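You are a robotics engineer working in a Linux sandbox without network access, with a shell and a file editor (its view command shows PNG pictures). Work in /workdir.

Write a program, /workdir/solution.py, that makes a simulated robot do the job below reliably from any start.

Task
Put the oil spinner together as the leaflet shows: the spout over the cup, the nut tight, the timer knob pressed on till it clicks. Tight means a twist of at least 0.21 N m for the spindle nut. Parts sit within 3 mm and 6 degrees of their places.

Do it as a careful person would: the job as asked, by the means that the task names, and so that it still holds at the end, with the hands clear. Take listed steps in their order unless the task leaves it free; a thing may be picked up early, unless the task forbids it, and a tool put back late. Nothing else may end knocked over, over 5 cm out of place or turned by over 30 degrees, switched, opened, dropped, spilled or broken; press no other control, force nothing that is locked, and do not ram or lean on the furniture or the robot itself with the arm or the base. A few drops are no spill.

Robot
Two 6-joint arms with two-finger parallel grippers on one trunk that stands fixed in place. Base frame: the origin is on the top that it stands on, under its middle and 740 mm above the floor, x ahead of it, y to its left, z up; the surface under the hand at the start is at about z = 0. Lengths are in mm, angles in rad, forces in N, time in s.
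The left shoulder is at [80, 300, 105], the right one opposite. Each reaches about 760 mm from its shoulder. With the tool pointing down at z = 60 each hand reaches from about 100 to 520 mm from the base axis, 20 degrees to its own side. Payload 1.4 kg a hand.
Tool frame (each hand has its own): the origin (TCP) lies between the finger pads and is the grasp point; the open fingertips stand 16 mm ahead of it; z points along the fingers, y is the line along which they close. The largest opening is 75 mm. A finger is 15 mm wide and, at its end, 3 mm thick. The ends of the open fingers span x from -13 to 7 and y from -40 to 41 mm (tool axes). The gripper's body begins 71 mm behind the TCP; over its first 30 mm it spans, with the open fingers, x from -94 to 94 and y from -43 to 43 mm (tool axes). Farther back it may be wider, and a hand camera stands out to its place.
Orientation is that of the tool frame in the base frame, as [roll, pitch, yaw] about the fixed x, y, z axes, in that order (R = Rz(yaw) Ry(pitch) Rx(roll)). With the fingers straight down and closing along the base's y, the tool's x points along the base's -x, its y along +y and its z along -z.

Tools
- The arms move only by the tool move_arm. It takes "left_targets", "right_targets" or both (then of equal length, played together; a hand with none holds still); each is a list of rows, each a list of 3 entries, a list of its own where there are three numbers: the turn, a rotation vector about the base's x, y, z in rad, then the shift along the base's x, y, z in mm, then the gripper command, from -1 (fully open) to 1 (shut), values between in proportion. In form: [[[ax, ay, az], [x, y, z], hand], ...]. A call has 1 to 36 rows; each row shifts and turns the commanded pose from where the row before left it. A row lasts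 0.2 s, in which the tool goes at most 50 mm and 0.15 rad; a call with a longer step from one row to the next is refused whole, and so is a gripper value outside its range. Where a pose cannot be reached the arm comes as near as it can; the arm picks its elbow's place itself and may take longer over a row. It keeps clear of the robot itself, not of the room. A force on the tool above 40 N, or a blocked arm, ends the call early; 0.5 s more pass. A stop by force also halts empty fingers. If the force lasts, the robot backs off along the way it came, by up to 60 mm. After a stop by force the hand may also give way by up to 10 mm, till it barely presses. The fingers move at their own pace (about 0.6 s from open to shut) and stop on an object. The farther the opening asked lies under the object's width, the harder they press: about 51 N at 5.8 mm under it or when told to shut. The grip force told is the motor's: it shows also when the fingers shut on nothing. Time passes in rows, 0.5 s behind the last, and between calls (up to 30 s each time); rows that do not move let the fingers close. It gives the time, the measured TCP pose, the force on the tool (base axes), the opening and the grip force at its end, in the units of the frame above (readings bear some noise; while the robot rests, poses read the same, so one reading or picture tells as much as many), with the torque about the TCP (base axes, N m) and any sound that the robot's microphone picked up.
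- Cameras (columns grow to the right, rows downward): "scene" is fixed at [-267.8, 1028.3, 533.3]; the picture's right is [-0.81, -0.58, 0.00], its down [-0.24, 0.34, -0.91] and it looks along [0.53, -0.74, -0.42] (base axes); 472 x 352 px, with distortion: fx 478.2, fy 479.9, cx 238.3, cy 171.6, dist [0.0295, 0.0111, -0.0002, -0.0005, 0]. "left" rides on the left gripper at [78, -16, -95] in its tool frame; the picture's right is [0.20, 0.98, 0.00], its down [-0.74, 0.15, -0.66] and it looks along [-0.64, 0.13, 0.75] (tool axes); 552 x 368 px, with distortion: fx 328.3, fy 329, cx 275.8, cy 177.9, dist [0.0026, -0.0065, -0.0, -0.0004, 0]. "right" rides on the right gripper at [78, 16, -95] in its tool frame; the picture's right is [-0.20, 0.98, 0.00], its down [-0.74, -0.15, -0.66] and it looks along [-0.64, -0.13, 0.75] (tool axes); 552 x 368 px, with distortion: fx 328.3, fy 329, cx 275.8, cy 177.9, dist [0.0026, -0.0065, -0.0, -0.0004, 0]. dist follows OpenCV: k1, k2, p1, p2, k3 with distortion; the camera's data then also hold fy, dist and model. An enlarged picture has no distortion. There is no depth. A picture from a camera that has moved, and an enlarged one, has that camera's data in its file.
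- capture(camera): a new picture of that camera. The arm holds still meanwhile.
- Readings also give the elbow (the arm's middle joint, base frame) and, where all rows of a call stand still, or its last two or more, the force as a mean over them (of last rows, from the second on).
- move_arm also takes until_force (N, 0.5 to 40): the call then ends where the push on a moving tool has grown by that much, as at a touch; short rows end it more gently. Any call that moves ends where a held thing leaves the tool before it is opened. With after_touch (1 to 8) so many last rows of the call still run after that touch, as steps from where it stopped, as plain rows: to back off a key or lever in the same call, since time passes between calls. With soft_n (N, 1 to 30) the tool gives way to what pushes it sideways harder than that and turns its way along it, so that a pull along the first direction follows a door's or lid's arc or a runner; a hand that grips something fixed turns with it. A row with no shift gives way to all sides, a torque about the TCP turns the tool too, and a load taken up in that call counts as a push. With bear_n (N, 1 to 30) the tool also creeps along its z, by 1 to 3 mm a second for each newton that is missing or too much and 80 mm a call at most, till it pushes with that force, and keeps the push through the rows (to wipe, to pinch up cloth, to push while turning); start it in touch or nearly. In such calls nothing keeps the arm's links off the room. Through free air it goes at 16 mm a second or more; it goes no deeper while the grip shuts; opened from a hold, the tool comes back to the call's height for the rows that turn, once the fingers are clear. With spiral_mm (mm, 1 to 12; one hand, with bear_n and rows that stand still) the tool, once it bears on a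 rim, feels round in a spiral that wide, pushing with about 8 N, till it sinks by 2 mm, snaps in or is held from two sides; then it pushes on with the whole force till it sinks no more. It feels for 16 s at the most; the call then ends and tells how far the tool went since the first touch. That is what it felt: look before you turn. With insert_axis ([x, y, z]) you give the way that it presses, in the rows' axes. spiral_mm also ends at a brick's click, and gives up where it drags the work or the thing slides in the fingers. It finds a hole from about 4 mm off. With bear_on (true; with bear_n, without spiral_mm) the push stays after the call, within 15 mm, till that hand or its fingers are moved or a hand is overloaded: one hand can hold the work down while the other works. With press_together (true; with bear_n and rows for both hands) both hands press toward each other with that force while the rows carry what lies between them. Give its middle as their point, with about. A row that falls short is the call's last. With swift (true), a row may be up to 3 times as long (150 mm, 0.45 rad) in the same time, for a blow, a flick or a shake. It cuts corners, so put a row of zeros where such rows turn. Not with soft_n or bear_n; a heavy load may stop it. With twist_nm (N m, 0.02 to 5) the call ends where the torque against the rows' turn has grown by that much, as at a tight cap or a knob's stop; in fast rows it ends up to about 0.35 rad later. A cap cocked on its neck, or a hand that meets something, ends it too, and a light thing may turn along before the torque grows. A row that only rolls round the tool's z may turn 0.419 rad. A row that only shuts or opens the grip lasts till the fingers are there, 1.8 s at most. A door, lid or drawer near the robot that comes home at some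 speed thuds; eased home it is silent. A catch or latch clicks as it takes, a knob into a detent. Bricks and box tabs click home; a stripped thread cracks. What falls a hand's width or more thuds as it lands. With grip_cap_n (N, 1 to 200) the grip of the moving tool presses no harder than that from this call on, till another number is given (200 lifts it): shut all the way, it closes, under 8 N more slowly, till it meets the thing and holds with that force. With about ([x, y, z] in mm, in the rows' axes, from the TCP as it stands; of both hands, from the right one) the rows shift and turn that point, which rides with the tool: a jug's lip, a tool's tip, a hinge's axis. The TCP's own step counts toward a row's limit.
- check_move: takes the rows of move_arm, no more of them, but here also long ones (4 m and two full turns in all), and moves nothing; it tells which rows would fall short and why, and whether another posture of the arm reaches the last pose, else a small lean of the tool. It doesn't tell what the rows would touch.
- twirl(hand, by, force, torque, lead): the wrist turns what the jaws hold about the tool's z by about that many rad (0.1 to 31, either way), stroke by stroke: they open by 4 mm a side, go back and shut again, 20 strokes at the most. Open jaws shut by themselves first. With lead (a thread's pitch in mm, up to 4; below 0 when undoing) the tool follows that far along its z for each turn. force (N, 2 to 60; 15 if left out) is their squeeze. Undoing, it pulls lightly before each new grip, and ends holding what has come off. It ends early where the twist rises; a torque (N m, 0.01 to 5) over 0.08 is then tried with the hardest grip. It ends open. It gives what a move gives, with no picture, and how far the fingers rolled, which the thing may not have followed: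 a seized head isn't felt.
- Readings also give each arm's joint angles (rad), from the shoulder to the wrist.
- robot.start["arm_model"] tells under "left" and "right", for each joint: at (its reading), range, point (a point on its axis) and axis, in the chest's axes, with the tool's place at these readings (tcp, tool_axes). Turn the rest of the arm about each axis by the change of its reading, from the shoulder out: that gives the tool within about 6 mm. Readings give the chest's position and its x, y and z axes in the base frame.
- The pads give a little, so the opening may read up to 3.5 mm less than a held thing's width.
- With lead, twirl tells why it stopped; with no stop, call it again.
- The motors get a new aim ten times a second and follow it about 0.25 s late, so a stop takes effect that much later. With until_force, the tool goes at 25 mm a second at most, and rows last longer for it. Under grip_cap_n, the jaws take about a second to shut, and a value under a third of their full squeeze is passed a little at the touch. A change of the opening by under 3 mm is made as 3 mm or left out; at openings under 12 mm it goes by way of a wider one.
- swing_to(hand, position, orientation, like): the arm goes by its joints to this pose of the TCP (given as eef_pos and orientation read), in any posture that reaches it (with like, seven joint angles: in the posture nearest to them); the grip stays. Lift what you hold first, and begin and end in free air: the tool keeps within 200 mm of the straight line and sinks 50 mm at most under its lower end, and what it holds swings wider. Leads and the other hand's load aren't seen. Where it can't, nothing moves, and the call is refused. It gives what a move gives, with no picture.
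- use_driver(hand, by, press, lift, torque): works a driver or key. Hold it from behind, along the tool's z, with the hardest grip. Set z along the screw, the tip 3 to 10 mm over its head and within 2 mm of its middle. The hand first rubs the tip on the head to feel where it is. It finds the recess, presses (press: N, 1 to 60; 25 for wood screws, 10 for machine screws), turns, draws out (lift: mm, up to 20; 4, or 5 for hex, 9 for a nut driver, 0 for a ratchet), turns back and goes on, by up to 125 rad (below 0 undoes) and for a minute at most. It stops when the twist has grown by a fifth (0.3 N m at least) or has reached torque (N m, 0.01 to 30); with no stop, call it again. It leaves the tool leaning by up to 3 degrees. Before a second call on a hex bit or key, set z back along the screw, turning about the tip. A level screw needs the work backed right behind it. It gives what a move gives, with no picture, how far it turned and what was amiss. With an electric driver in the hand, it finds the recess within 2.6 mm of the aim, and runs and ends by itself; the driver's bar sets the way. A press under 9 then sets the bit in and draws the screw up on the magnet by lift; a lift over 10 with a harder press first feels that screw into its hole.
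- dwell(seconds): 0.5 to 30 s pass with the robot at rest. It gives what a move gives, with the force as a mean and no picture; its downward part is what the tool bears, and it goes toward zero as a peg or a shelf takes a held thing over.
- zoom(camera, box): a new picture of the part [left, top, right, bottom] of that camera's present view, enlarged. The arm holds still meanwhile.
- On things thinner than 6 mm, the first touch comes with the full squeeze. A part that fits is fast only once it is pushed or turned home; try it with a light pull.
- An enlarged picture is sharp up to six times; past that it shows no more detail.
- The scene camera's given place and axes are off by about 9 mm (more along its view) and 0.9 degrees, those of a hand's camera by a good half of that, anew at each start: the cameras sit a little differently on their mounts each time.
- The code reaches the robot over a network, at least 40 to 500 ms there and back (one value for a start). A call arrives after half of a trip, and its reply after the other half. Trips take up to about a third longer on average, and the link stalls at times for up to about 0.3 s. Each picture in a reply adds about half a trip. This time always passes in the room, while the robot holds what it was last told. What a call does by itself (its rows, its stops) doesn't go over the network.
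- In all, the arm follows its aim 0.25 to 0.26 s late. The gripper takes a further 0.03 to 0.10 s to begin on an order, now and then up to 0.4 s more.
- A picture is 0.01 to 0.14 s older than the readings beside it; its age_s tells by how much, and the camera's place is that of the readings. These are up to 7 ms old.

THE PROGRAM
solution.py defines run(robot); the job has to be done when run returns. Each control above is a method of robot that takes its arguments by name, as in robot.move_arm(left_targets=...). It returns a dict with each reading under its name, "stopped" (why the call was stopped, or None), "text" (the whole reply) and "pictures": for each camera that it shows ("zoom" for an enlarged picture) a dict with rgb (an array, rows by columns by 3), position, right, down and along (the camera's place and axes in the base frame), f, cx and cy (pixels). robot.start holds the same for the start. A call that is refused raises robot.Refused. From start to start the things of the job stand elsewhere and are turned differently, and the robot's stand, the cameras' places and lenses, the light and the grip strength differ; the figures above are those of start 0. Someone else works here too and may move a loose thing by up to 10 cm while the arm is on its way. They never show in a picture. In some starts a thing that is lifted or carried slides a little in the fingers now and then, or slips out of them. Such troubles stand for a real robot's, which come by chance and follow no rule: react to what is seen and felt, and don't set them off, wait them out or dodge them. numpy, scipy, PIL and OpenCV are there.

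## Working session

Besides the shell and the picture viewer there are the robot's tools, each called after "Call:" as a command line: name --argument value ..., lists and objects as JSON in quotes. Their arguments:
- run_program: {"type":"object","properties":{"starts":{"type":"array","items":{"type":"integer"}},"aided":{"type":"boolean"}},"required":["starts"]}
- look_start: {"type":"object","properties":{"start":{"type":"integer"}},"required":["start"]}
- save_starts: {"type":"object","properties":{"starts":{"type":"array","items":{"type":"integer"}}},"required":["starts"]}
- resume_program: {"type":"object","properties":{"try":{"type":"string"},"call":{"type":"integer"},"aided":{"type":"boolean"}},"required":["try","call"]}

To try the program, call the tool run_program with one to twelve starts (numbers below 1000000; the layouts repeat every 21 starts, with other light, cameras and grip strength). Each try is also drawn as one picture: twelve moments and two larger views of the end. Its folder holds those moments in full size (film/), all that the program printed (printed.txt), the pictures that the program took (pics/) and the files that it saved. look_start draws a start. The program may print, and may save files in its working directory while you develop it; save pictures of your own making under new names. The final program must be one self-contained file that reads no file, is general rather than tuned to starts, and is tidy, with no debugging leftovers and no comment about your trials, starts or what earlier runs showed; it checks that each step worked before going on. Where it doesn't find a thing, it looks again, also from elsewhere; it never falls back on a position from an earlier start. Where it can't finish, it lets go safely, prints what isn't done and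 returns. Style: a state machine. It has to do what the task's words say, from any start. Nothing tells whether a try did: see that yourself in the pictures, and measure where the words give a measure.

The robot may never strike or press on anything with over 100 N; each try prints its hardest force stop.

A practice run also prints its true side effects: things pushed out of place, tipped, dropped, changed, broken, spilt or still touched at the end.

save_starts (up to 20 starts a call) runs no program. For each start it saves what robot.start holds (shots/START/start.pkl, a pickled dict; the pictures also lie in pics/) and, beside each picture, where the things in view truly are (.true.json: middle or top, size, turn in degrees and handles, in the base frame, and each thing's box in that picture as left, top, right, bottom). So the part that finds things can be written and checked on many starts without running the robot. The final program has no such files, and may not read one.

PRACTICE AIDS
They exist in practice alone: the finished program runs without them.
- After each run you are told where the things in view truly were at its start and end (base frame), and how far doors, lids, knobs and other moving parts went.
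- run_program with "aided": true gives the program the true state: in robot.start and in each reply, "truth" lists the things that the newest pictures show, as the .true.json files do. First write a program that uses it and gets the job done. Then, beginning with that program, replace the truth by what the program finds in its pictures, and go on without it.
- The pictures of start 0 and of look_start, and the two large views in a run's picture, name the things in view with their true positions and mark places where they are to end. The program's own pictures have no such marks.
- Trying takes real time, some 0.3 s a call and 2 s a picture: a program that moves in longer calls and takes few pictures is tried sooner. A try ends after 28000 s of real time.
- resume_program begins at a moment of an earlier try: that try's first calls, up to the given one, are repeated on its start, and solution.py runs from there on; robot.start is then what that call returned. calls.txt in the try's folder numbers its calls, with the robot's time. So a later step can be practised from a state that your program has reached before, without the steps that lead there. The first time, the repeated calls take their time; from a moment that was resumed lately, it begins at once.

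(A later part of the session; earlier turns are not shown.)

```bash
cd /workdir; cat dev/f_task.py
```

```text
# ---------------------------------------------------------------- the job

MOST_TROUBLES = 9
DRUM_PAUSE = 31.0
FORK_RISE = 12.0
NUT_PITCH = 1.3
SHORT_STROKE = 50 * DEG
TIGHT = 0.21
CLICK = "snap|click"


class Job:
    """The state machine: each state is a method that gives the next one, or None at the end."""

    def __init__(self, robot):
        self.robot, self.rng = robot, np.random.default_rng(1)
        start = robot.start
        mounts = {}
        for hand in HANDS:
            shot = start["pictures"][hand]
            axes = Rotation.from_matrix(np.column_stack([shot["right"], shot["down"], shot["along"]])).as_matrix()
            mounts[hand] = inverse(tool_reading(hand, start)) @ frame(shot["position"], axes)
        self.world = World(mounts, {hand: joint_reading(hand, start) for hand in HANDS})
        self.arms = {hand: Arm(hand, robot, self.world, self.rng) for hand in HANDS}
        self.eyes = Eyes(robot, self.world, self.arms, self.rng)
        self.planner = Planner(self.world)
        self.to_do = list(ORDER)
        self.troubles = dict.fromkeys(SHAPES, 0)
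        self.shunned = {name: [] for name in SHAPES}
        self.lay, self.rested = {}, set()
        self.taken_at, self.firm_strokes, self.fast = 0.0, 0, False
        self.part, self.plan, self.goal = "base", None, None
        self.knob_ready, self.checked = False, True
        self.onward = self.find_spinner

    @property
    def arm(self):
        return self.arms[self.plan.hand]

    def run(self):
        state = self.prepare
        for _ in range(250):
            try:
                state = state()
            except (Trouble, self.robot.Refused) as trouble:
                print(f"{self.part}: {trouble}")
                self.troubles[self.part] += 1
                state = self.recover if self.troubles[self.part] < MOST_TROUBLES else None
            if state is None:
                break
        self.finish()

    # ---- states

    def prepare(self):
        """Lifts both hands straight up out of whatever stands near them."""
        self.onward = self.prepare
        for hand, arm in self.arms.items():
            if arm.tool[2, 3] < 300:
                self.eyes.calibrate_mount(self.eyes.capture(hand) if self.troubles["base"] else self.eyes.blank[hand])
                tool, plane = forward(hand, arm.joints), turn(2, arm.joints[0])
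                leans = plane @ turn(1, -np.arange(0, 80, 2) * DEG) @ plane.T @ tool[:3, :3]
                ways = [solve(hand, frame([*tool[:2, 3], z], leans)) for z in np.linspace(tool[2, 3], 330, 7)[1:]]
                arm.follow([way[np.argmax(joint_room(way).clip(None, 0.12))] for way in ways], 25)
        self.onward = self.find_spinner
        return self.find_spinner

    def find_spinner(self):
        """Finds the spinner and shows it to both cameras from several sides, which calibrates the arms."""
        eyes = self.eyes
        if not eyes.find(["base"], 10):
            raise Trouble("it is not to be seen")
        for hand in sorted(HANDS, key=lambda hand: self.arms[hand].parked):
            self.arms[OTHER[hand]].park()
            apart = None
            for slopes in ((25, 50), (45, 85)):
                if eyes.view(hand, eyes.skin("base")[::5], (270, 420), slopes, apart=apart) is not None:
                    apart = self.world.camera(hand)[:3, 2]
                    picture = eyes.capture(hand)
                    eyes.calibrate_mount(picture)
                    eyes.track_all(picture)
        self.onward = self.survey
        return self.survey

    def survey(self):
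        self.eyes.find(self.to_do, 20)
        self.onward = self.choose
        return self.choose

    def choose(self):
        """Picks the next part, makes sure where it lies, and plans its way."""
        if not self.to_do:
            return None
        self.part = self.to_do[0]
        if self.part == "drum" and not self.knob_ready:
            # Beside the drum the knob may need a steeper grip than the table allows, so it waits on the timer box.
            plan = self.planner.plan("knob", "knob" in self.rested) if self.eyes.find(["knob"], 8) else None
            self.knob_ready = plan is None or plan.rest is None or self.troubles["knob"] > 4
            self.part = "drum" if self.knob_ready else "knob"
        name, eyes = self.part, self.eyes
        if not eyes.find(["base", name], 12):
            raise Trouble("it is not to be seen")
        if name == "drum" and not eyes.find_spout():
            raise Trouble("its spout is not to be seen")
        self.make_plan()
        before = self.world.pose(name)
        self.arms[OTHER[self.plan.hand]].park()
        self.arm.open()
        size = SHAPES[name].footprint
        if eyes.view(self.plan.hand, eyes.skin(name), (170 + size, 280 + 1.5 * size), (40, 85)) is not None:
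            if name not in eyes.look(self.plan.hand):
                self.lose("it is no longer where it lay")
        if np.linalg.norm(to_twist(inverse(before) @ self.world.pose(name)) * [1, 1, 1, 60, 60, 0]) > 5:
            self.make_plan()
            self.arms[OTHER[self.plan.hand]].park()
        return self.fetch

    def fetch(self):
        """Closes in on the part under the camera's eye, grips it and lifts it."""
        name, arm, world, shape = self.part, self.arm, self.world, SHAPES[self.part]
        arm.open(open_gap(name, 16))
        self.shunned[name].append((arm.hand, self.plan.grasp))
        self.reach([world.pose(name) @ self.plan.grasp @ frame(-APPROACH * UP)])
        for back, tolerance in ((14, 3.0), (0, 1.6)):
            if name not in self.eyes.look(arm.hand):
                self.lose("it is no longer where it lay")
            arm.settle(world.pose(name) @ self.plan.grasp @ frame(-back * UP), spread(tolerance, 1.2 * tolerance))
        self.eyes.look(arm.hand)
        arm.settle(world.pose(name) @ self.plan.grasp, spread(1.6, 2.0))
        arm.close(shape.squeeze)
        self.taken_at, self.fast = world.position(name)[2], name not in ("nut", "knob")
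        if self.taken_at < 3 * BOARD:
            self.lay[name] = frame([*world.position(name)[:2], BOARD / 2], turn(2, yaw_of(world.pose(name))))
        world.hand_over(name, arm.hand)
        world.loosen(name, world.about_pads(name, spread(2, [5, 3, 5] if name == "drum" else 3)))
        world.spin(name, 0, 4 * DEG)
        self.check_grip()
        self.lift()
        self.check_grip()
        if name not in self.eyes.look(arm.hand) and name == "drum":
            self.lose("it did not come along")
        self.shunned[name].pop()
        return self.carry if self.plan.rest is None else self.set_down

    def set_down(self):
        """Puts the part on a resting place, from where it can be taken in a better way."""
        name, arm, world = self.part, self.arm, self.world
        self.arms[OTHER[arm.hand]].park()
        for rest in [self.plan.rest] + self.planner.resting_places(name, self.lay[name]):
            poses, margins = self.planner.resting_poses(arm.hand, name, rest)
            self.goal, ledge = inverse(world.pose("base")) @ poses[roomiest(margins)], rest[2, 3] > 3 * BOARD
            if margins.max() > 1 and (ledge or arm.go([self.tool_for(LIFT)])):
                break
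        else:
            raise Trouble("the arm finds no place to set it down")
        if ledge:
            self.approach(LIFT / 3)
            self.align(LIFT / 3, (1.8, 2.0, 12.0))
            self.descend(-2.5)
            self.knob_ready = True
        else:
            self.check_grip()
            self.eyes.look(arm.hand)
            self.bring(10, (3.0, 1.5, 5.0))
            self.touch_down(18)
        self.release("base" if ledge else None, 16)
        world.loosen(name, np.diag(spread(2, 1) ** 2))
        self.rested.add(name)
        return self.choose

    def carry(self):
        """Brings the part over its seat and lines it up there; the drum also goes most of the way down the spindle."""
        name, arm, shape = self.part, self.arm, SHAPES[self.part]
        self.goal, margin = self.planner.seating_pose(arm.hand, name)
        self.checked = False
        if not self.stays_on_spindle():
            if margin <= 0:
                self.plan.rest = self.lay[name]
                raise Trouble("it cannot be seated as it is held")
            self.approach(shape.hover)
            if name == "drum":
                self.align(shape.hover, (3.0, 1.5, 6.0))
        if name == "drum":
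            self.goal = seat_of(name)
            arm.line(self.tool_for(DRUM_PAUSE), 14)
            self.show_spout()
        return self.enter

    def enter(self):
        """Lines the part up and lowers it past the edge that it must clear; where it lands on that, it tries anew."""
        name, shape = self.part, SHAPES[self.part]
        edge = FORK_RISE if name == "drum" else shape.hover - HOVER
        above, goal = DRUM_PAUSE if name == "drum" else edge + 5, self.goal
        for attempt in range(7):
            if attempt == 1 and name == "drum":
                self.show_spout()
            elif attempt > 1 and name == "drum":
                self.goal = goal @ frame(rot=turn(2, (-1) ** attempt * (attempt // 2) * 4 * DEG))
            elif attempt > 1:
                self.goal = shifted(goal, (0.6 + 0.3 * attempt) * shape.play[0] * turn(2, 2.4 * attempt)[0])
            self.align(above, shape.play)
            self.goal = goal
            self.descend(-3 if name == "drum" else edge - 9)
            self.watch()
            LOG("entered", self.miss(edge) * DG)
            if self.miss(edge)[2] < (-7 if name == "drum" else -3.7):
                return self.press if name == "knob" else self.lower
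            self.check_grip()
            self.arm.line(shifted(self.arm.tool, -self.miss(above)[2] * UP), 8)
            self.arm.touching = False
        raise Trouble("it does not go in")

    def lower(self):
        """Lowers the part onto its seat, or as far down the spindle as the fingers reach, and lets go."""
        name, arm, shape = self.part, self.arm, SHAPES[self.part]
        if shape.entry == SPINDLE_TOP and name not in ("drum", "nut"):
            rises = np.arange(0, shape.fall + 1)
            tools = np.array([self.tool_for(rise) for rise in rises])
            spindle = apply(inverse(tools) @ self.world.pose("base"), [SPINDLE_TOP * UP])[:, 0, 2] - HOUSING[:, 2].max()
            free = np.minimum(spindle, self.world.clearance(arm.hand, arm.solve(tools), open_gap(name, 8), ignore=["base"]))
            rise = rises[np.argmax(np.append(free[:-1] > 5, True))]
            arm.line(self.tool_for(rise or -2), 10)
            LOG("lowered", rise, self.miss(rise) * DG, FORCE(arm))
            if self.miss(rise)[2] > 6:
                raise Trouble("it sticks on the spindle")
        self.release("base", 8 if shape.fall else 14, min(shape.hover, 60) if name == "drum" else shape.hover)
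        return self.screw if name == "nut" else self.check

    def screw(self):
        """Runs the nut down in long strokes until the twist rises, then draws it tight in short, slow ones."""
        world, shape = self.world, SHAPES["nut"]
        self.plan.hand, lean, first, last = self.planner.stroke()
        LOG("stroke", self.plan.hand, lean / DEG, first / DEG, last / DEG)
        arm, gap, middle = self.arm, open_gap("nut", 14), (first + last) / 2
        idle, firm = [0.08], self.firm_strokes > 0

        def grips(headings, rise=0.0, flatter=0.0):
            height = shape.seat[2] + np.clip(self.from_seat()[2], -5, 12) + shape.grip_height + rise
            return frame(world.position("base") + height * UP, attitude(headings, lean + flatter * DEG)) @ frame(-PAD)

        def heading():
            return middle + wrap(np.arctan2(-arm.tool[0, 1], arm.tool[1, 1]) - middle)

        def sweep(end, rise=0.0):
            return arm.solve(grips(np.linspace(heading(), end, 14)[1:], rise))

        self.arms[OTHER[arm.hand]].park()
        arm.open(gap)
        self.reach([grips(middle, 12, flatter) @ frame(-32 * UP) for flatter in range(0, 31, 5)])
        self.look_at_nut()
        arm.line(grips(middle))
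        for stroke in range(44):
            start, end = (middle + SHORT_STROKE / 2, middle - SHORT_STROKE / 2) if firm else (first, last)
            arm.follow(sweep(start), 46)
            if stroke % 4 == 0:
                self.look_at_nut()
            arm.settle(grips(start), spread([3, 3, 2.5], 4))
            arm.touching = True
            arm.close(15 if stroke < 3 and not firm else 200)
            self.check_grip()
            stopped = arm.twist(sweep(end, -1), 22 if firm else 46, (1.5 if firm else 1.2) * TIGHT)
            reading, turned = arm.reply[arm.hand + "_ft_torque"][2], start - heading()
            LOG("turn", stroke, firm, stopped, f"{turned / DEG:.0f}", self.miss(0)[:3], FORCE(arm), offset(arm.tool, grips(heading())) * DG, TRUTH("nut"))
            arm.open(gap)
            arm.touching = False
            twist = reading - np.median(idle)
            strained = stopped or twist > TIGHT / 2
            self.firm_strokes += firm and strained
            self.fast = firm and (stopped or twist > 1.3 * TIGHT) and self.miss(0)[2] < 4 or self.firm_strokes > 6
            if self.fast:
                arm.follow(sweep(middle, 3), 30)
                arm.withdraw()
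                return self.check
            firm = strained
            idle += [reading] * (not firm)
            sunk = np.clip(self.miss(0)[2], 0, NUT_PITCH * max(turned, 0) / (2 * PI))
            world.poses["nut"] = shifted(world.poses["nut"], -sunk * UP)
            world.loosen("nut", np.diag(spread([0.1, 0.1, 0.5], 0.2) ** 2))
        raise Trouble("it does not get tight")

    def press(self):
        """Pushes the knob down its shaft with the grip that brought it; a flat grip only starts it on its way."""
        flat = self.arm.tool[2, 2] > -np.cos(47 * DEG)
        self.push_home(apply(self.world.poses["knob"], [10 * UP])[0], 8 if flat else HARDEST_PUSH)
        self.release("base", 8, SHAPES["knob"].hover + 8)
        return self.check if self.fast else self.poke

    def poke(self):
        """Presses the knob home with the shut fingertips, from as straight above as there is room for."""
        world = self.world

        def tips(rise):
            return frame(world.position("knob") + (SHAPES["knob"].height + rise) * UP, axes) @ frame(-FINGER_END)

        self.plan.hand, axes = self.planner.poke(world.position("knob") + SHAPES["knob"].height * UP)
        arm = self.arm
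        self.arms[OTHER[arm.hand]].park()
        arm.close(200)
        self.reach([tips(14) @ frame(-back * UP) for back in (30, 15, 0)])
        world.loosen("knob", np.diag(spread([1, 1, 2], 2) ** 2))
        if "knob" not in self.eyes.look(arm.hand) and "knob" not in self.observe() or not self.over_seat():
            self.lose("it is not on its shaft")
        arm.line(tips(14))
        self.eyes.look(arm.hand)
        arm.settle(tips(8), spread(2, 5))
< truncated lines 308-315 >
...uble("it does not click")
        return self.check

    def check(self):
        """Makes sure that the part sits in its place."""
        name, world, eyes = self.part, self.world, self.eyes
        shape = SHAPES[name]
        seat = frame(shape.seat, self.goal[:3, :3])
        world.put(name, world.pose("base") @ shifted(seat, 4 * UP * (not self.fast)), spread([2, 2, 4], 2.5), "base")
        points = apply(world.pose(name), lathe((shape.radius, shape.height + 2), steps=12))
        wanted, seen, slopes = {name}, set(), (35, 80)
        if name == "drum":
            points, wanted, slopes = np.vstack([points[::2], self.spout_points()]), {name, "spout"}, (15, 65)
        for attempt, hand in enumerate((self.plan.hand, OTHER[self.plan.hand], self.plan.hand)):
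            if attempt:
                self.arms[OTHER[hand]].park()
            if eyes.view(hand, points, (200 + shape.radius, 340 + shape.radius), slopes) is not None:
                seen |= eyes.look(hand, points, 60)
            miss = to_twist(inverse(seat) @ world.poses[name])
            LOG("CHECK", name, seen, miss * DG)
            right = (np.linalg.norm(miss[:2]) < 5 and -8 < miss[2] < (5.5 if self.fast else 12)
                     and np.linalg.norm(miss[3:6 if name == "drum" else 5]) < (4.5 if self.fast else 9) * DEG)
            if right and (wanted <= seen or attempt == 2 and name in seen and self.troubles[name] > 2):
                if not self.fast:
                    return self.screw if name == "nut" else self.poke
                self.to_do.remove(name)
                self.checked = True
                return self.choose
        self.checked = True
        if name not in seen:
            self.lose("it is not to be seen in its place")
        if wanted - seen:
            eyes.spout_views = []
        raise Trouble("it does not sit right")

    def recover(self):
        """After a trouble: tries again with a part that is still in the fingers, else frees the hands."""
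        name, world = self.part, self.world
        for arm in self.arms.values():
            arm.touching = False
        if world.carrier.get(name) in HANDS:
            if self.in_fingers():
                if self.troubles[name] % 3 == 0:
                    self.plan.rest = self.lay[name]
                self.lift()
                return self.carry if self.plan.rest is None else self.set_down
            self.doubt_place()
        for arm in self.arms.values():
            arm.open(min(arm.gap + 20, FULL_GAP))
            arm.withdraw()
        if name != "base" and name in world.poses and self.over_seat() and not self.checked:
            return self.check
        return self.onward

    def finish(self):
        """Puts down what is still held, takes the hands clear, and tells how things stand."""
        steps = [arm.clear_away for arm in self.arms.values()]
        if self.world.carrier.get(self.part) in HANDS and self.in_fingers():
            self.plan.rest = self.lay[self.part]
            steps = [self.lift, self.set_down] + steps
        for step in steps:
            try:
                step()
            except (Trouble, self.robot.Refused) as trouble:
                print(trouble)
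        print("Not done: " + ", ".join(self.to_do) if self.to_do else "The oil spinner is put together.")

    # ---- steps within states

    def make_plan(self):
        for daring in (0, 5, 10, 15):
            self.world.daring = daring
            self.plan = self.planner.plan(self.part, self.part in self.rested, self.shunned[self.part])
            if self.plan:
                return
        raise Trouble("no arm can bring it to its place")

    def doubt_place(self):
        """Gives up the belief about where the part is; it will be looked for on the table, from there on."""
        world, name = self.world, self.part
        world.put(name, frame([*world.position(name)[:2], BOARD / 2], turn(2, yaw_of(world.pose(name)))),
                  lying_doubt(name, 12))
        world.evidence[name] = 0.0

    def lose(self, why):
        self.doubt_place()
        raise Trouble(why)

    def reach(self, poses):
        """Takes the hand to one of some poses; the other hand makes way if it must."""
        if not self.arm.go(poses):
            self.arms[OTHER[self.plan.hand]].park()
            if not self.arm.go(poses):
                raise Trouble(f"the {self.plan.hand} arm finds no free way")

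    def in_fingers(self):
        LOG("gap", self.arm.gap, self.arm.reply[self.arm.hand + "_gripper_force"])
        if self.part == "drum":
            return self.arm.gap < 7 and self.world.sure("drum")
        return abs(self.arm.gap - SHAPES[self.part].grip_width + 1.5) < 6

    def check_grip(self):
        if not self.in_fingers():
            self.lose("it is not in the fingers")

    def from_seat(self):
        return (inverse(self.world.pose("base")) @ self.world.pose(self.part))[:3, 3] - SHAPES[self.part].seat

    def over_seat(self):
        return np.linalg.norm(self.from_seat()[:2]) < 12

    def stays_on_spindle(self):
        """Whether the part is the drum, is well down the spindle, and needs only a small turn there."""
        turned = yaw_of(inverse(self.world.pose("base") @ seat_of("drum")) @ self.world.pose(self.part))
        return (self.part == "drum" and self.plan.rest is None and self.over_seat() and abs(turned) < 30 * DEG
                and self.from_seat()[2] < SHAPES["drum"].hover - 20)

    def lift(self):
        """Raises the held part off what it stood on, or off the spindle; a drum that stays on that, only a little."""
        name, arm, pose = self.part, self.arm, self.world.pose(self.part)
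        rise = self.taken_at + LIFT - pose[2, 3]
        if self.over_seat():
            rise = (DRUM_PAUSE if self.stays_on_spindle() else SHAPES[name].hover) - self.from_seat()[2]
        if rise > 8:
            grasp = inverse(self.world.poses[name])
            tools = np.array([shifted(pose @ tipped(grasp, tip * DEG) @ grasp, rise * UP) for tip in (0, 3, 6, 9)])
            arm.line(tools[joint_room(arm.solve(tools)).clip(None, 0.02).argmax()], 10)

    def approach(self, rise):
        """Brings the part to some height over its goal, once a camera has shown the spinner to be where it was."""
        name, world = self.part, self.world
        outward = world.pose("base")[:3, 0] * np.sign(round(self.goal[0, 3]))
        for ups in ((70, 50, 30, 15, 0), (0, 8, 20))[int(self.goal[2, 3] + rise > SPINDLE_TOP):]:
            self.reach([shifted(self.tool_for(rise + up), out * outward) for up in ups for out in (0, 15)])
            self.check_grip()
            world.loosen(name, world.about_pads(name, spread(0.8, 1.5)))
            seen = self.eyes.look(self.plan.hand)
            if not {"base", name} <= seen or ups[0] == 0:
                seen |= self.observe()
            if "base" not in seen:
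                self.find_base()

    def look_at_nut(self):
        """Follows the nut down the spindle, as long as the drum's rim does not hide it."""
        if "nut" not in self.eyes.look(self.plan.hand):
            self.world.loosen("nut", np.diag(spread([0.5, 0.5, 2], 1) ** 2))

    def push_home(self, point, most):
        """Presses a point of the tool straight down, harder and harder, until the knob clicks."""
        arm = self.arm
        joints, arm.sounds = arm.joints, ""
        try:
            for force in range(8, most + 1, 3):
                if not re.search(CLICK, arm.sounds):
                    arm.push(joints, point, force)
                    LOG("push", force, self.miss(0) * DG, FORCE(arm))
        except Trouble as trouble:
            print(trouble)
        self.fast = bool(re.search(CLICK, arm.sounds))
        arm.push(joints, point, 0)

    def spout_points(self):
        return apply(self.world.pose("drum"), block(np.linspace(98, 128, 6), (-7, 7), (3, 15)))

    def spout_view(self):
        """What the free hand's camera needs to tell where the spout points: not to see it level from the side."""
        return dict(hand=OTHER[self.plan.hand], targets=self.spout_points(), distances=(200, 560), slopes=(5, 75),
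                    apart=self.world.pose("drum")[:3, 1], most_shared=0.82, margin=26)

    def show_spout(self):
        """Turns the drum on the spindle, if need be, until the free hand has seen where the spout points."""
        arm, world, other = self.arm, self.world, OTHER[self.plan.hand]
        axis, start, joints, options = world.position("base"), arm.tool, arm.joints, []

        def way(begin, end):
            return arm.solve(np.array([turned_about(start, axis, angle) for angle in np.linspace(begin, end, 16)]))

        def turn_drum(begin, end):
            if begin != end:
                if world.clearance(arm.hand, way(begin, end)).min() < 8:
                    self.arms[other].park()
                arm.follow(way(begin, end)[1:], 20)

        for angle in np.array([0, 25, -25, 45, -45, 60, -60]) * DEG:
            path = way(0, angle)
            if not angle or joint_room(path).min() > 0.03 and world.clearance(arm.hand, path, ignore=[other]).min() > 4:
                world.joints[arm.hand] = path[-1]
                sees = next(self.eyes.viewpoints(**self.spout_view()), (None, np.zeros(1)))[1]
                options.append((min(sees.mean(), 0.8) - 0.1 * abs(angle), angle))
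            if sum(score > 0.7 for score, _ in options) > 1:
                break
        world.joints[arm.hand], done = joints, 0.0
        LOG("spout views", [(round(s, 2), round(a / DEG)) for s, a in options])
        world.spin("drum", 0, 4 * DEG)
        for score, angle in sorted(options, reverse=True)[:3]:
            if score > 0.2:
                turn_drum(done, angle)
                done = angle
                if self.eyes.view(**self.spout_view()) is not None:
                    if "spout" in self.eyes.look(other, np.vstack([self.eyes.skin("drum"), self.spout_points()])):
                        break
        turn_drum(done, 0.0)
        if done or self.arms[other].parked:
            self.observe()

    def find_base(self):
        self.world.evidence["base"] = min(self.world.evidence["base"], 0.7)
        if not self.eyes.find(["base"], 10):
            raise Trouble("the spinner is not to be seen")

    def tool_for(self, rise):
        """The tool's pose that holds the part at some height over its goal."""
        return self.world.pose("base") @ shifted(self.goal, rise * UP) @ inverse(self.world.poses[self.part])

    def miss(self, rise):
        """How far the part is from that pose, as a twist in the spinner's axes."""
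        return offset(inverse(self.world.pose("base")) @ self.world.pose(self.part), shifted(self.goal, rise * UP))

    def work_points(self):
        """Points on the part and on what it is about to meet."""
        shape, base = SHAPES[self.part], self.world.pose("base")
        if self.part == "drum" and self.miss(0)[2] < 2 * DRUM_PAUSE:
            return np.vstack([self.spout_points(), apply(base, block([-100], (-10, 10), np.linspace(88, 103, 4))),
                              apply(base, lathe((95, 70), (95, 125), steps=6))])
        entry = apply(base @ self.goal, lathe((6, shape.entry - shape.seat[2] - 2), steps=12))
        return np.vstack([self.eyes.skin(self.part)[::2], apply(base @ self.goal, shape.skin[::4]), entry])

    def observe(self, apart=None):
        """Sends the free hand to watch the work from the side."""
        size = min(SHAPES[self.part].footprint, 60)
        if apart is None:
            apart = self.world.position(self.part) - self.world.camera(self.plan.hand)[:3, 3]
        self.eyes.view(OTHER[self.plan.hand], self.work_points(), (190 + 1.5 * size, 330 + 1.5 * size), (5, 45),
                       apart=apart / np.linalg.norm(apart), margin=30)
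        return self.watch()

    def watch(self):
        """Looks at the work with both cameras; gives the names of what was seen."""
        return self.eyes.look(self.plan.hand) | self.eyes.look(OTHER[self.plan.hand], self.work_points(), 25)

    def bring(self, rise, play):
        """Puts the held part at some height over its goal, as well as the readings tell."""
        tolerance = spread([play[0], play[0], 2.5], [play[1], play[1], play[2]])
        self.arm.settle(self.world.pose("base") @ shifted(self.goal, rise * UP), tolerance, self.world.poses[self.part])
        return tolerance

    def doubt(self, tolerance):
        """How unsure the part's place over the spinner is, in tolerances, and in which direction most."""
        covariance = self.world.expect("base", self.part)[1]
        values, vectors = np.linalg.eigh(covariance[:2, :2])
        LOG("doubt", np.sqrt(np.diag(covariance)) * DG)
        return np.sqrt(values[1]) / tolerance[0], self.world.pose(self.part)[:3, :2] @ vectors[:, 1]

    def align(self, rise, play):
        """Corrects the held part's pose until the cameras show it straight over its goal."""
        for attempt in range(7):
            tolerance = self.bring(rise, play)
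            seen = self.watch()
            self.check_grip()
            if not self.world.sure("base"):
                raise Trouble("the spinner is no longer where it stood")
            doubt, direction = self.doubt(tolerance)
            LOG("align", self.miss(rise) * DG, f"{doubt:.1f}", sorted(seen & {self.part, "base", "spout"}))
            if (doubt > 0.7 or self.part not in seen) and attempt in (0, 2, 4):
                self.observe(direction)
            elif self.part in seen and np.linalg.norm(self.miss(rise) / tolerance) < 1.4 + attempt / 6:
                return
        raise Trouble("it does not line up")

    def descend(self, rise, pace=8.0):
        """Lowers the hand straight down, which leaves its sideways joints at rest."""
        self.arm.touching = True
        self.arm.line(shifted(self.arm.tool, -self.miss(rise)[2] * UP), pace)
        LOG("descend", rise, self.miss(rise) * DG, FORCE(self.arm))

    def touch_down(self, depth):
        """Lowers the hand in small steps until what it holds is borne from below, by depth at most."""
        arm, start = self.arm, self.arm.tool
        arm.touching = True
        for step in np.arange(6, depth + 1, 3):
            arm.line(shifted(start, -step * UP), 5)
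            lag = arm.tool[2, 3] - start[2, 3] + step
            LOG("touch", step, f"lag {lag:.1f}", self.miss(0) * DG, FORCE(self.arm))
            if lag > 4.5:
                return

    def release(self, carrier, slack, rise=None):
        """Opens the fingers and takes them away, straight up to some height if one is given."""
        name, arm = self.part, self.arm
        lift = 0 if rise is None else -self.miss(rise)[2]
        arm.open(open_gap(name, slack))
        arm.touching = False
        arm.bias[:] = 0
        self.world.hand_over(name, carrier)
        if lift:
            arm.line(shifted(arm.tool, lift * UP), 14)
        arm.withdraw()
```

```bash
cd /workdir; sed -n 300,320p dev/f_task.py; cat dev/e_plan.py; cat dev/t29.py; cat dev/st.py
```

```text
        arm.close(200)
        self.reach([tips(14) @ frame(-back * UP) for back in (30, 15, 0)])
        world.loosen("knob", np.diag(spread([1, 1, 2], 2) ** 2))
        if "knob" not in self.eyes.look(arm.hand) and "knob" not in self.observe() or not self.over_seat():
            self.lose("it is not on its shaft")
        arm.line(tips(14))
        self.eyes.look(arm.hand)
        arm.settle(tips(8), spread(2, 5))
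        arm.touching = True
        arm.line(shifted(arm.tool, -7 * UP), 5)
        self.push_home(FINGER_END, HARDEST_PUSH)
        arm.line(tips(14), 10)
        arm.touching = False
        arm.withdraw()
        if not self.fast:
            raise Trouble("it does not click")
        return self.check

    def check(self):
        """Makes sure that the part sits in its place."""
        name, world, eyes = self.part, self.world, self.eyes


# ---------------------------------------------------------------- planning

HEADINGS = np.arange(-180, 180, 6) * DEG
APPROACH = 42.0
LIFT = 40.0
ENOUGH = 7.0
HARDEST_PUSH = 35


@dataclass
class Plan:
    """A hand, its pose in the part's frame, and a resting place on the way (None: straight to the seat)."""
    hand: str
    grasp: np.ndarray
    rest: np.ndarray = None
    margin: float = 0.0


def seat_of(name):
    """A part's final pose in the spinner's frame; the drum's spout points to the cup."""
    return frame(SHAPES[name].seat, turn(2, PI))


def open_gap(name, slack):
    return min(SHAPES[name].grip_width + slack + (8 if name == "drum" else 0), FULL_GAP)


def grasps_of(name):
    """Tool poses in a part's frame, and their leans. Along a row they differ only by the part's symmetry."""
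    shape = SHAPES[name]
    if name == "drum":
        lean, side, place = (a.reshape(-1, 1) for a in np.meshgrid(np.arange(40, 76, 5) * DEG, (1, -1), HEADINGS))
        pads = np.stack([shape.radius * np.cos(place), shape.radius * np.sin(place), shape.grip_height + 0 * place], -1)
        return frame(pads, attitude(place + side * 86 * DEG, lean)) @ frame(-PAD), lean[:, 0]
    lean, heading = np.meshgrid(np.arange(-55, 76, 5) * DEG, HEADINGS, indexing="ij")
    return frame(shape.grip_height * UP, attitude(heading, lean)) @ frame(-PAD), lean[:, 0]


def tipped(grasps, angle):
    """The turn of a part about its foot that makes the fingers lean more, which lets the arm reach farther."""
    axes = grasps[..., :3, :3]
    return frame(rot=axes @ turn(1, -angle) @ np.swapaxes(axes, -1, -2))


def longest_run(flags):
    """The start and length of the longest stretch of true flags on a ring."""
    runs = [(np.argmin(np.append(np.roll(flags, -first), False)), first) for first in range(len(flags))]
    return max(runs)[::-1]


def roomiest(margins):
    """The index of a good margin on a ring that also has good neighbours."""
    return np.argmax(margins + gaussian_filter1d(margins.clip(0), 3, mode="wrap") * (margins > margins.max() - 3))


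class Planner:
    """Chooses hands, grasps and resting places by the margin (mm) that they leave to obstacles and joint limits."""

    def __init__(self, world):
        self.world = world

    def margins(self, hand, name, ways, gap, ground, allowance=0.0):
        """The least margin over several arrays of tool poses."""
        joints = [self.world.solve(hand, tools) for tools in ways]
        margin = np.minimum(100 * np.min([joint_room(q) for q in joints], axis=0), 22.0)
        for q in joints:
            fine = margin > 2
            margin[~fine] = 0
            if fine.any():
                free = self.world.clearance(hand, q[fine], gap, None, [name, OTHER[hand]], BOARD, ground - 9)
                margin[fine] = np.minimum(margin[fine], free + allowance)
        return margin

    def at_rest(self, hand, name, pose, grasps, own=True):
        """Margins for taking a part from a place, or for setting it down there."""
        tools, gap = pose @ grasps, open_gap(name, 16)
        margin = self.margins(hand, name, [tools, tools @ frame(-APPROACH * UP), shifted(tools, LIFT * UP)], gap,
                              min(pose[2, 3], BOARD))
        if not own:
            return margin
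        points, radii = gripper_spheres(gap, self.world.mounts[hand])
        return np.minimum(margin, 3 * solid_distance(apply(grasps[:, 0], points), radii, SHAPES[name].solids)[:, None])

    def at_seat(self, hand, name, grasps, tip=4 * DEG):
        """Margins for lowering a part into its seat. The drum may come in tipped; the knob's place is always narrow."""
        shape, seat = SHAPES[name], self.world.pose("base") @ seat_of(name)
        ways = [shifted(seat @ tipped(grasps, share * tip * (name == "drum")) @ grasps, rise * UP)
                for share, rise in zip((0, 0.5, 1), np.linspace(shape.fall, shape.hover + 8, 3))]
        return self.margins(hand, name, ways, open_gap(name, 4), 6, 6 * (name == "knob"))

    def later(self, name, work):
        """Does some planning work in the world as it will be when a part's turn comes."""
        now = self.world.snapshot()
        for earlier in ORDER[:ORDER.index(name)]:
            self.world.put(earlier, self.world.pose("base") @ seat_of(earlier), np.zeros(6), "base")
        result = work()
        self.world.restore(now)
        return result

    def seating_pose(self, hand, name):
        """The best pose in which the held part can come to its seat, and its margin."""
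        grasp = inverse(self.world.poses[name])
        if name == "drum":
            tips = np.arange(0, 11, 2) * DEG
            margins = np.concatenate([self.at_seat(hand, name, grasp[None], tip) for tip in tips])
            return seat_of(name) @ tipped(grasp, tips[margins.clip(None, 10).argmax()]), margins.max()
        spins = frame(rot=turn(2, np.arange(0, 360, 2) * DEG))
        margins = self.at_seat(hand, name, spins @ grasp)
        return seat_of(name) @ spins[roomiest(margins)], margins.max()

    def resting_poses(self, hand, name, rest):
        spins = frame(rot=turn(2, np.zeros(1) if name == "drum" else HEADINGS))
        return rest @ spins, self.at_rest(hand, name, rest, (spins @ inverse(self.world.poses[name]))[None], False)[0]

    def stroke(self):
        """The hand, lean and first and last heading of the longest clockwise sweep round the nut."""
        options, leans = [], np.arange(20, 66, 5) * DEG
        lean, heading = np.meshgrid(leans, HEADINGS, indexing="ij")
        seat = self.world.position("base") + (SHAPES["nut"].seat[2] + SHAPES["nut"].grip_height) * UP
        tools = frame(seat, attitude(heading, lean)) @ frame(-PAD)
        for hand in HANDS:
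            margins = self.margins(hand, "nut", [tools, shifted(tools, 8 * UP)], open_gap("nut", 14), 6)
            for row, margin in zip(leans, margins):
                first, count = longest_run(margin > 6)
                span = min(count - 1, 26) * 6 * DEG
                middle = HEADINGS[first] + (count - 1) * 3 * DEG
                options.append((span - 0.5 * row, hand, row, middle + span / 2, middle - span / 2))
        return max(options)[1:]

    def poke(self, top):
        """The hand and the tool axes with which shut fingertips best press down on a point."""
        heading, lean, roll = block(HEADINGS[::3], np.arange(10, 65, 5) * DEG, HEADINGS[::3]).T
        tools, options = frame(top, attitude(heading, lean) @ turn(2, roll)) @ frame(-FINGER_END), []
        for hand in HANDS:
            margin = self.margins(hand, "knob", [tools, shifted(tools, 15 * UP)], 0.0, 6)
            for k in np.argsort(5 * lean - margin.clip(None, 12))[:40]:
                q = self.world.solve(hand, tools[k])
                command = q + HARDEST_PUSH * lead_per_newton(self.world, hand, q, FINGER_END)
                points, radii, _ = arm_spheres(hand, command[None], 0.0, self.world.mounts[hand])
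                room = min((foot_distance(points) - radii).min(), 100 * joint_room(command))
                options.append((min(margin[k], room, 12) - 5 * lean[k], hand, tools[k, :3, :3]))
        return max(options, key=lambda option: option[0])[1:]

    def resting_places(self, name, lay):
        """Free poses where a part can be set down to be taken anew, the likelier ones first."""
        world, shape = self.world, SHAPES[name]
        places = block(np.arange(130, 480, 25), np.arange(-400, 440, 25), [BOARD / 2])
        poses = frame(places[np.argsort(np.hypot(places[:, 0] - 250, places[:, 1] - world.position("base")[1] / 2))])
        if name == "drum":
            places = lay[:3, 3] + block((0, -40), (0, -40, 40), [0])
            poses = frame(places[:, None], turn(2, np.arange(0, 360, 20) * DEG)).reshape(-1, 4, 4)
        skins = apply(poses, shape.skin)
        free = foot_distance(skins).min(1) - 10
        for other in world.poses:
            if other != name:
                local = apply(inverse(world.pose(other)), skins)
                free = np.minimum(free, solid_distance(local, np.zeros(len(shape.skin)), SHAPES[other].solids))
        poses = poses[free > (12 if name == "drum" else 25)]
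        return list(poses[:30] if name == "drum" else poses[:100:4])

    def ledges(self, name):
        """Raised places on the spinner from which the knob can be taken at a steep lean."""
        if name != "knob":
            return []
        corners = [[132, 15, 60], [132, -15, 60], [0, 0, SHAPES["lid"].seat[2] + SHAPES["lid"].height]]
        return [self.world.pose("base") @ frame(place) for place in corners[:2 + (self.world.carrier.get("lid") == "base")]]

    def plan(self, name, rested=False, shunned=()):
        """The best way to bring a part nearer to its seat; None if there is none."""
        grasps, leans = grasps_of(name)
        pose = self.world.pose(name)
        liking = -abs(leans / DEG - SHAPES[name].lean) * 0.08
        taking = {hand: self.at_rest(hand, name, pose, grasps) for hand in HANDS}
        if max(margins.max() for margins in taking.values()) < 3:
            return None
        seating = self.later(name, lambda: {hand: self.at_seat(hand, name, grasps).max(1) for hand in HANDS})
        for hand, grasp in shunned:
            taking[hand][np.linalg.norm(grasps[..., :3, :3] - grasp[:3, :3], axis=(-1, -2)) < 0.5] -= 5

        def best(leaving, rest):
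            options = []
            for hand in HANDS:
                margin = np.minimum(taking[hand].max(1), leaving[hand])
                row = np.argmax(margin + liking * (margin > ENOUGH) - 9 * (margin <= ENOUGH))
                options.append(Plan(hand, grasps[row, roomiest(taking[hand][row])], rest, margin[row]))
            return max(options, key=lambda option: option.margin)

        choice = best(seating, None)
        if choice.margin > (3 if rested else ENOUGH):
            return choice
        for rest in self.ledges(name) + self.resting_places(name, pose):
            if name != "drum" and np.linalg.norm((rest - pose)[:3, 3]) < 15:
                continue
            onward = self.later(name, lambda: max(np.minimum(self.at_rest(hand, name, rest, grasps).max(1),
                                                             seating[hand]).max() for hand in HANDS))
            if onward > choice.margin + 1.5:
                option = best({hand: np.minimum(self.at_rest(hand, name, rest, grasps).max(1), 4 + onward)
                               for hand in HANDS}, rest)
                option.margin = min(option.margin, onward) - 1.5
                choice = max(choice, option, key=lambda plan: plan.margin)
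            if choice.margin > min(11, max(row.max() for row in seating.values()) - 3):
                break
        return choice if choice.margin > 1.5 else None
import sys,json,glob,pickle; sys.path.insert(0,'/workdir/dev')
from st import *
def layout(s):
    job=Job(Dummy(pickle.load(open(f'/workdir/shots/{s}/start.pkl','rb')))); w=job.world; th={}
    for f in glob.glob(f'/workdir/shots/{s}/pics/*.true.json'):
        d=json.load(open(f))
        for t in (d if isinstance(d,list) else d.get('things',d.get('truth',[]))): th[t['name'].split()[-1]]=t
    for n in SHAPES:
        w.evidence[n]=2
        if n in th: w.put(n,truthpose(th[n]),np.zeros(6))
    for h in HANDS: w.joints[h]=home(h)
    return job
STARTS=[0,1,2,3,5,6,7,8,10,13,14,15,17,18,19]
if __name__=='__main__':
  for s in STARTS[int(sys.argv[1])::2]:
    j=layout(s);w=j.world;w.put('cup',w.pose('base')@seat_of('cup'),np.zeros(6),'base')
    p=j.plan=j.planner.plan('drum');j.part='drum';out=f'{s} {yaw_of(w.pose("base"))/DEG:.0f} {p.hand} lean {np.arctan2(-p.grasp[2,0],-p.grasp[2,2])/DEG:.0f} m{p.margin:.0f} rest {p.rest is not None}:'
    if p.rest is not None:
        w.put('drum',p.rest,np.zeros(6));p=j.plan=j.planner.plan('drum',True);out+=f' {p.hand} m{p.margin:.0f}'
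    w.poses['drum']=inverse(p.grasp);w.carrier['drum']=p.hand;w.gap[p.hand]=2
    start=shifted(w.pose('base')@seat_of('drum'),31*UP)@p.grasp;other=OTHER[p.hand]
    for a in range(-120,121,20):
        q=w.solve(p.hand,turned_about(start,w.position('base'),a*DEG))
        if joint_room(q)<.03 or w.clearance(p.hand,q[None])[0]<4: out+='   -   ';continue
        w.joints[p.hand]=q;t=w.pose('drum')[:3,1]
        v=next(j.eyes.viewpoints(other,j.spout_points(),(200,560),(5,75),apart=t,most_shared=.85,margin=26),None)
        if v is None: out+='   x   ';continue
        c=(w.forward(other,v[0])@w.mount(other))[:3,3];d=j.spout_points().mean(0)-c
        out+=f' {v[1].mean()*9.9:.0f}/{abs(d@t)/np.linalg.norm(d)*10:.0f}/{np.linalg.norm(d)/100:.0f}'+('*' if a==0 else ' ')
    print(out,flush=True)
import sys,pickle,glob,re,time; sys.path.insert(0,'/workdir'); import solution as S; import numpy as np
from solution import *
class Dummy:
    class Refused(Exception): pass
    def __init__(s,start): s.start=start
def load(pat):
    f=sorted(glob.glob(f'/workdir/runs/{pat}.pkl'))[0]; d=pickle.load(open(f,'rb')); job=Job(Dummy(d['start']))
    vars(job.world).update(d['world']);vars(job.eyes).update(d['eyes']);vars(job).update(d['job']);job.plan=d['plan'] and Plan(**d['plan'])
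    for h,a in job.arms.items(): vars(a).update(d['arms'][h])
    return job
def picture(run,call):
    import json
    calls=[l.split() for l in open(f'/workdir/runs/{run}/calls.txt') if l[0].isdigit()]
    ids=[int(c[0]) for c in calls if c[-1] in('capture','zoom')]
    files=sorted(f for f in glob.glob(f'/workdir/runs/{run}/pics/*.png') if '/000_' not in f)
    f=files[ids.index(call)];d=json.load(open(f[:-3]+'json'));d['rgb']=cv2.imread(f)[...,::-1];return d,f
```

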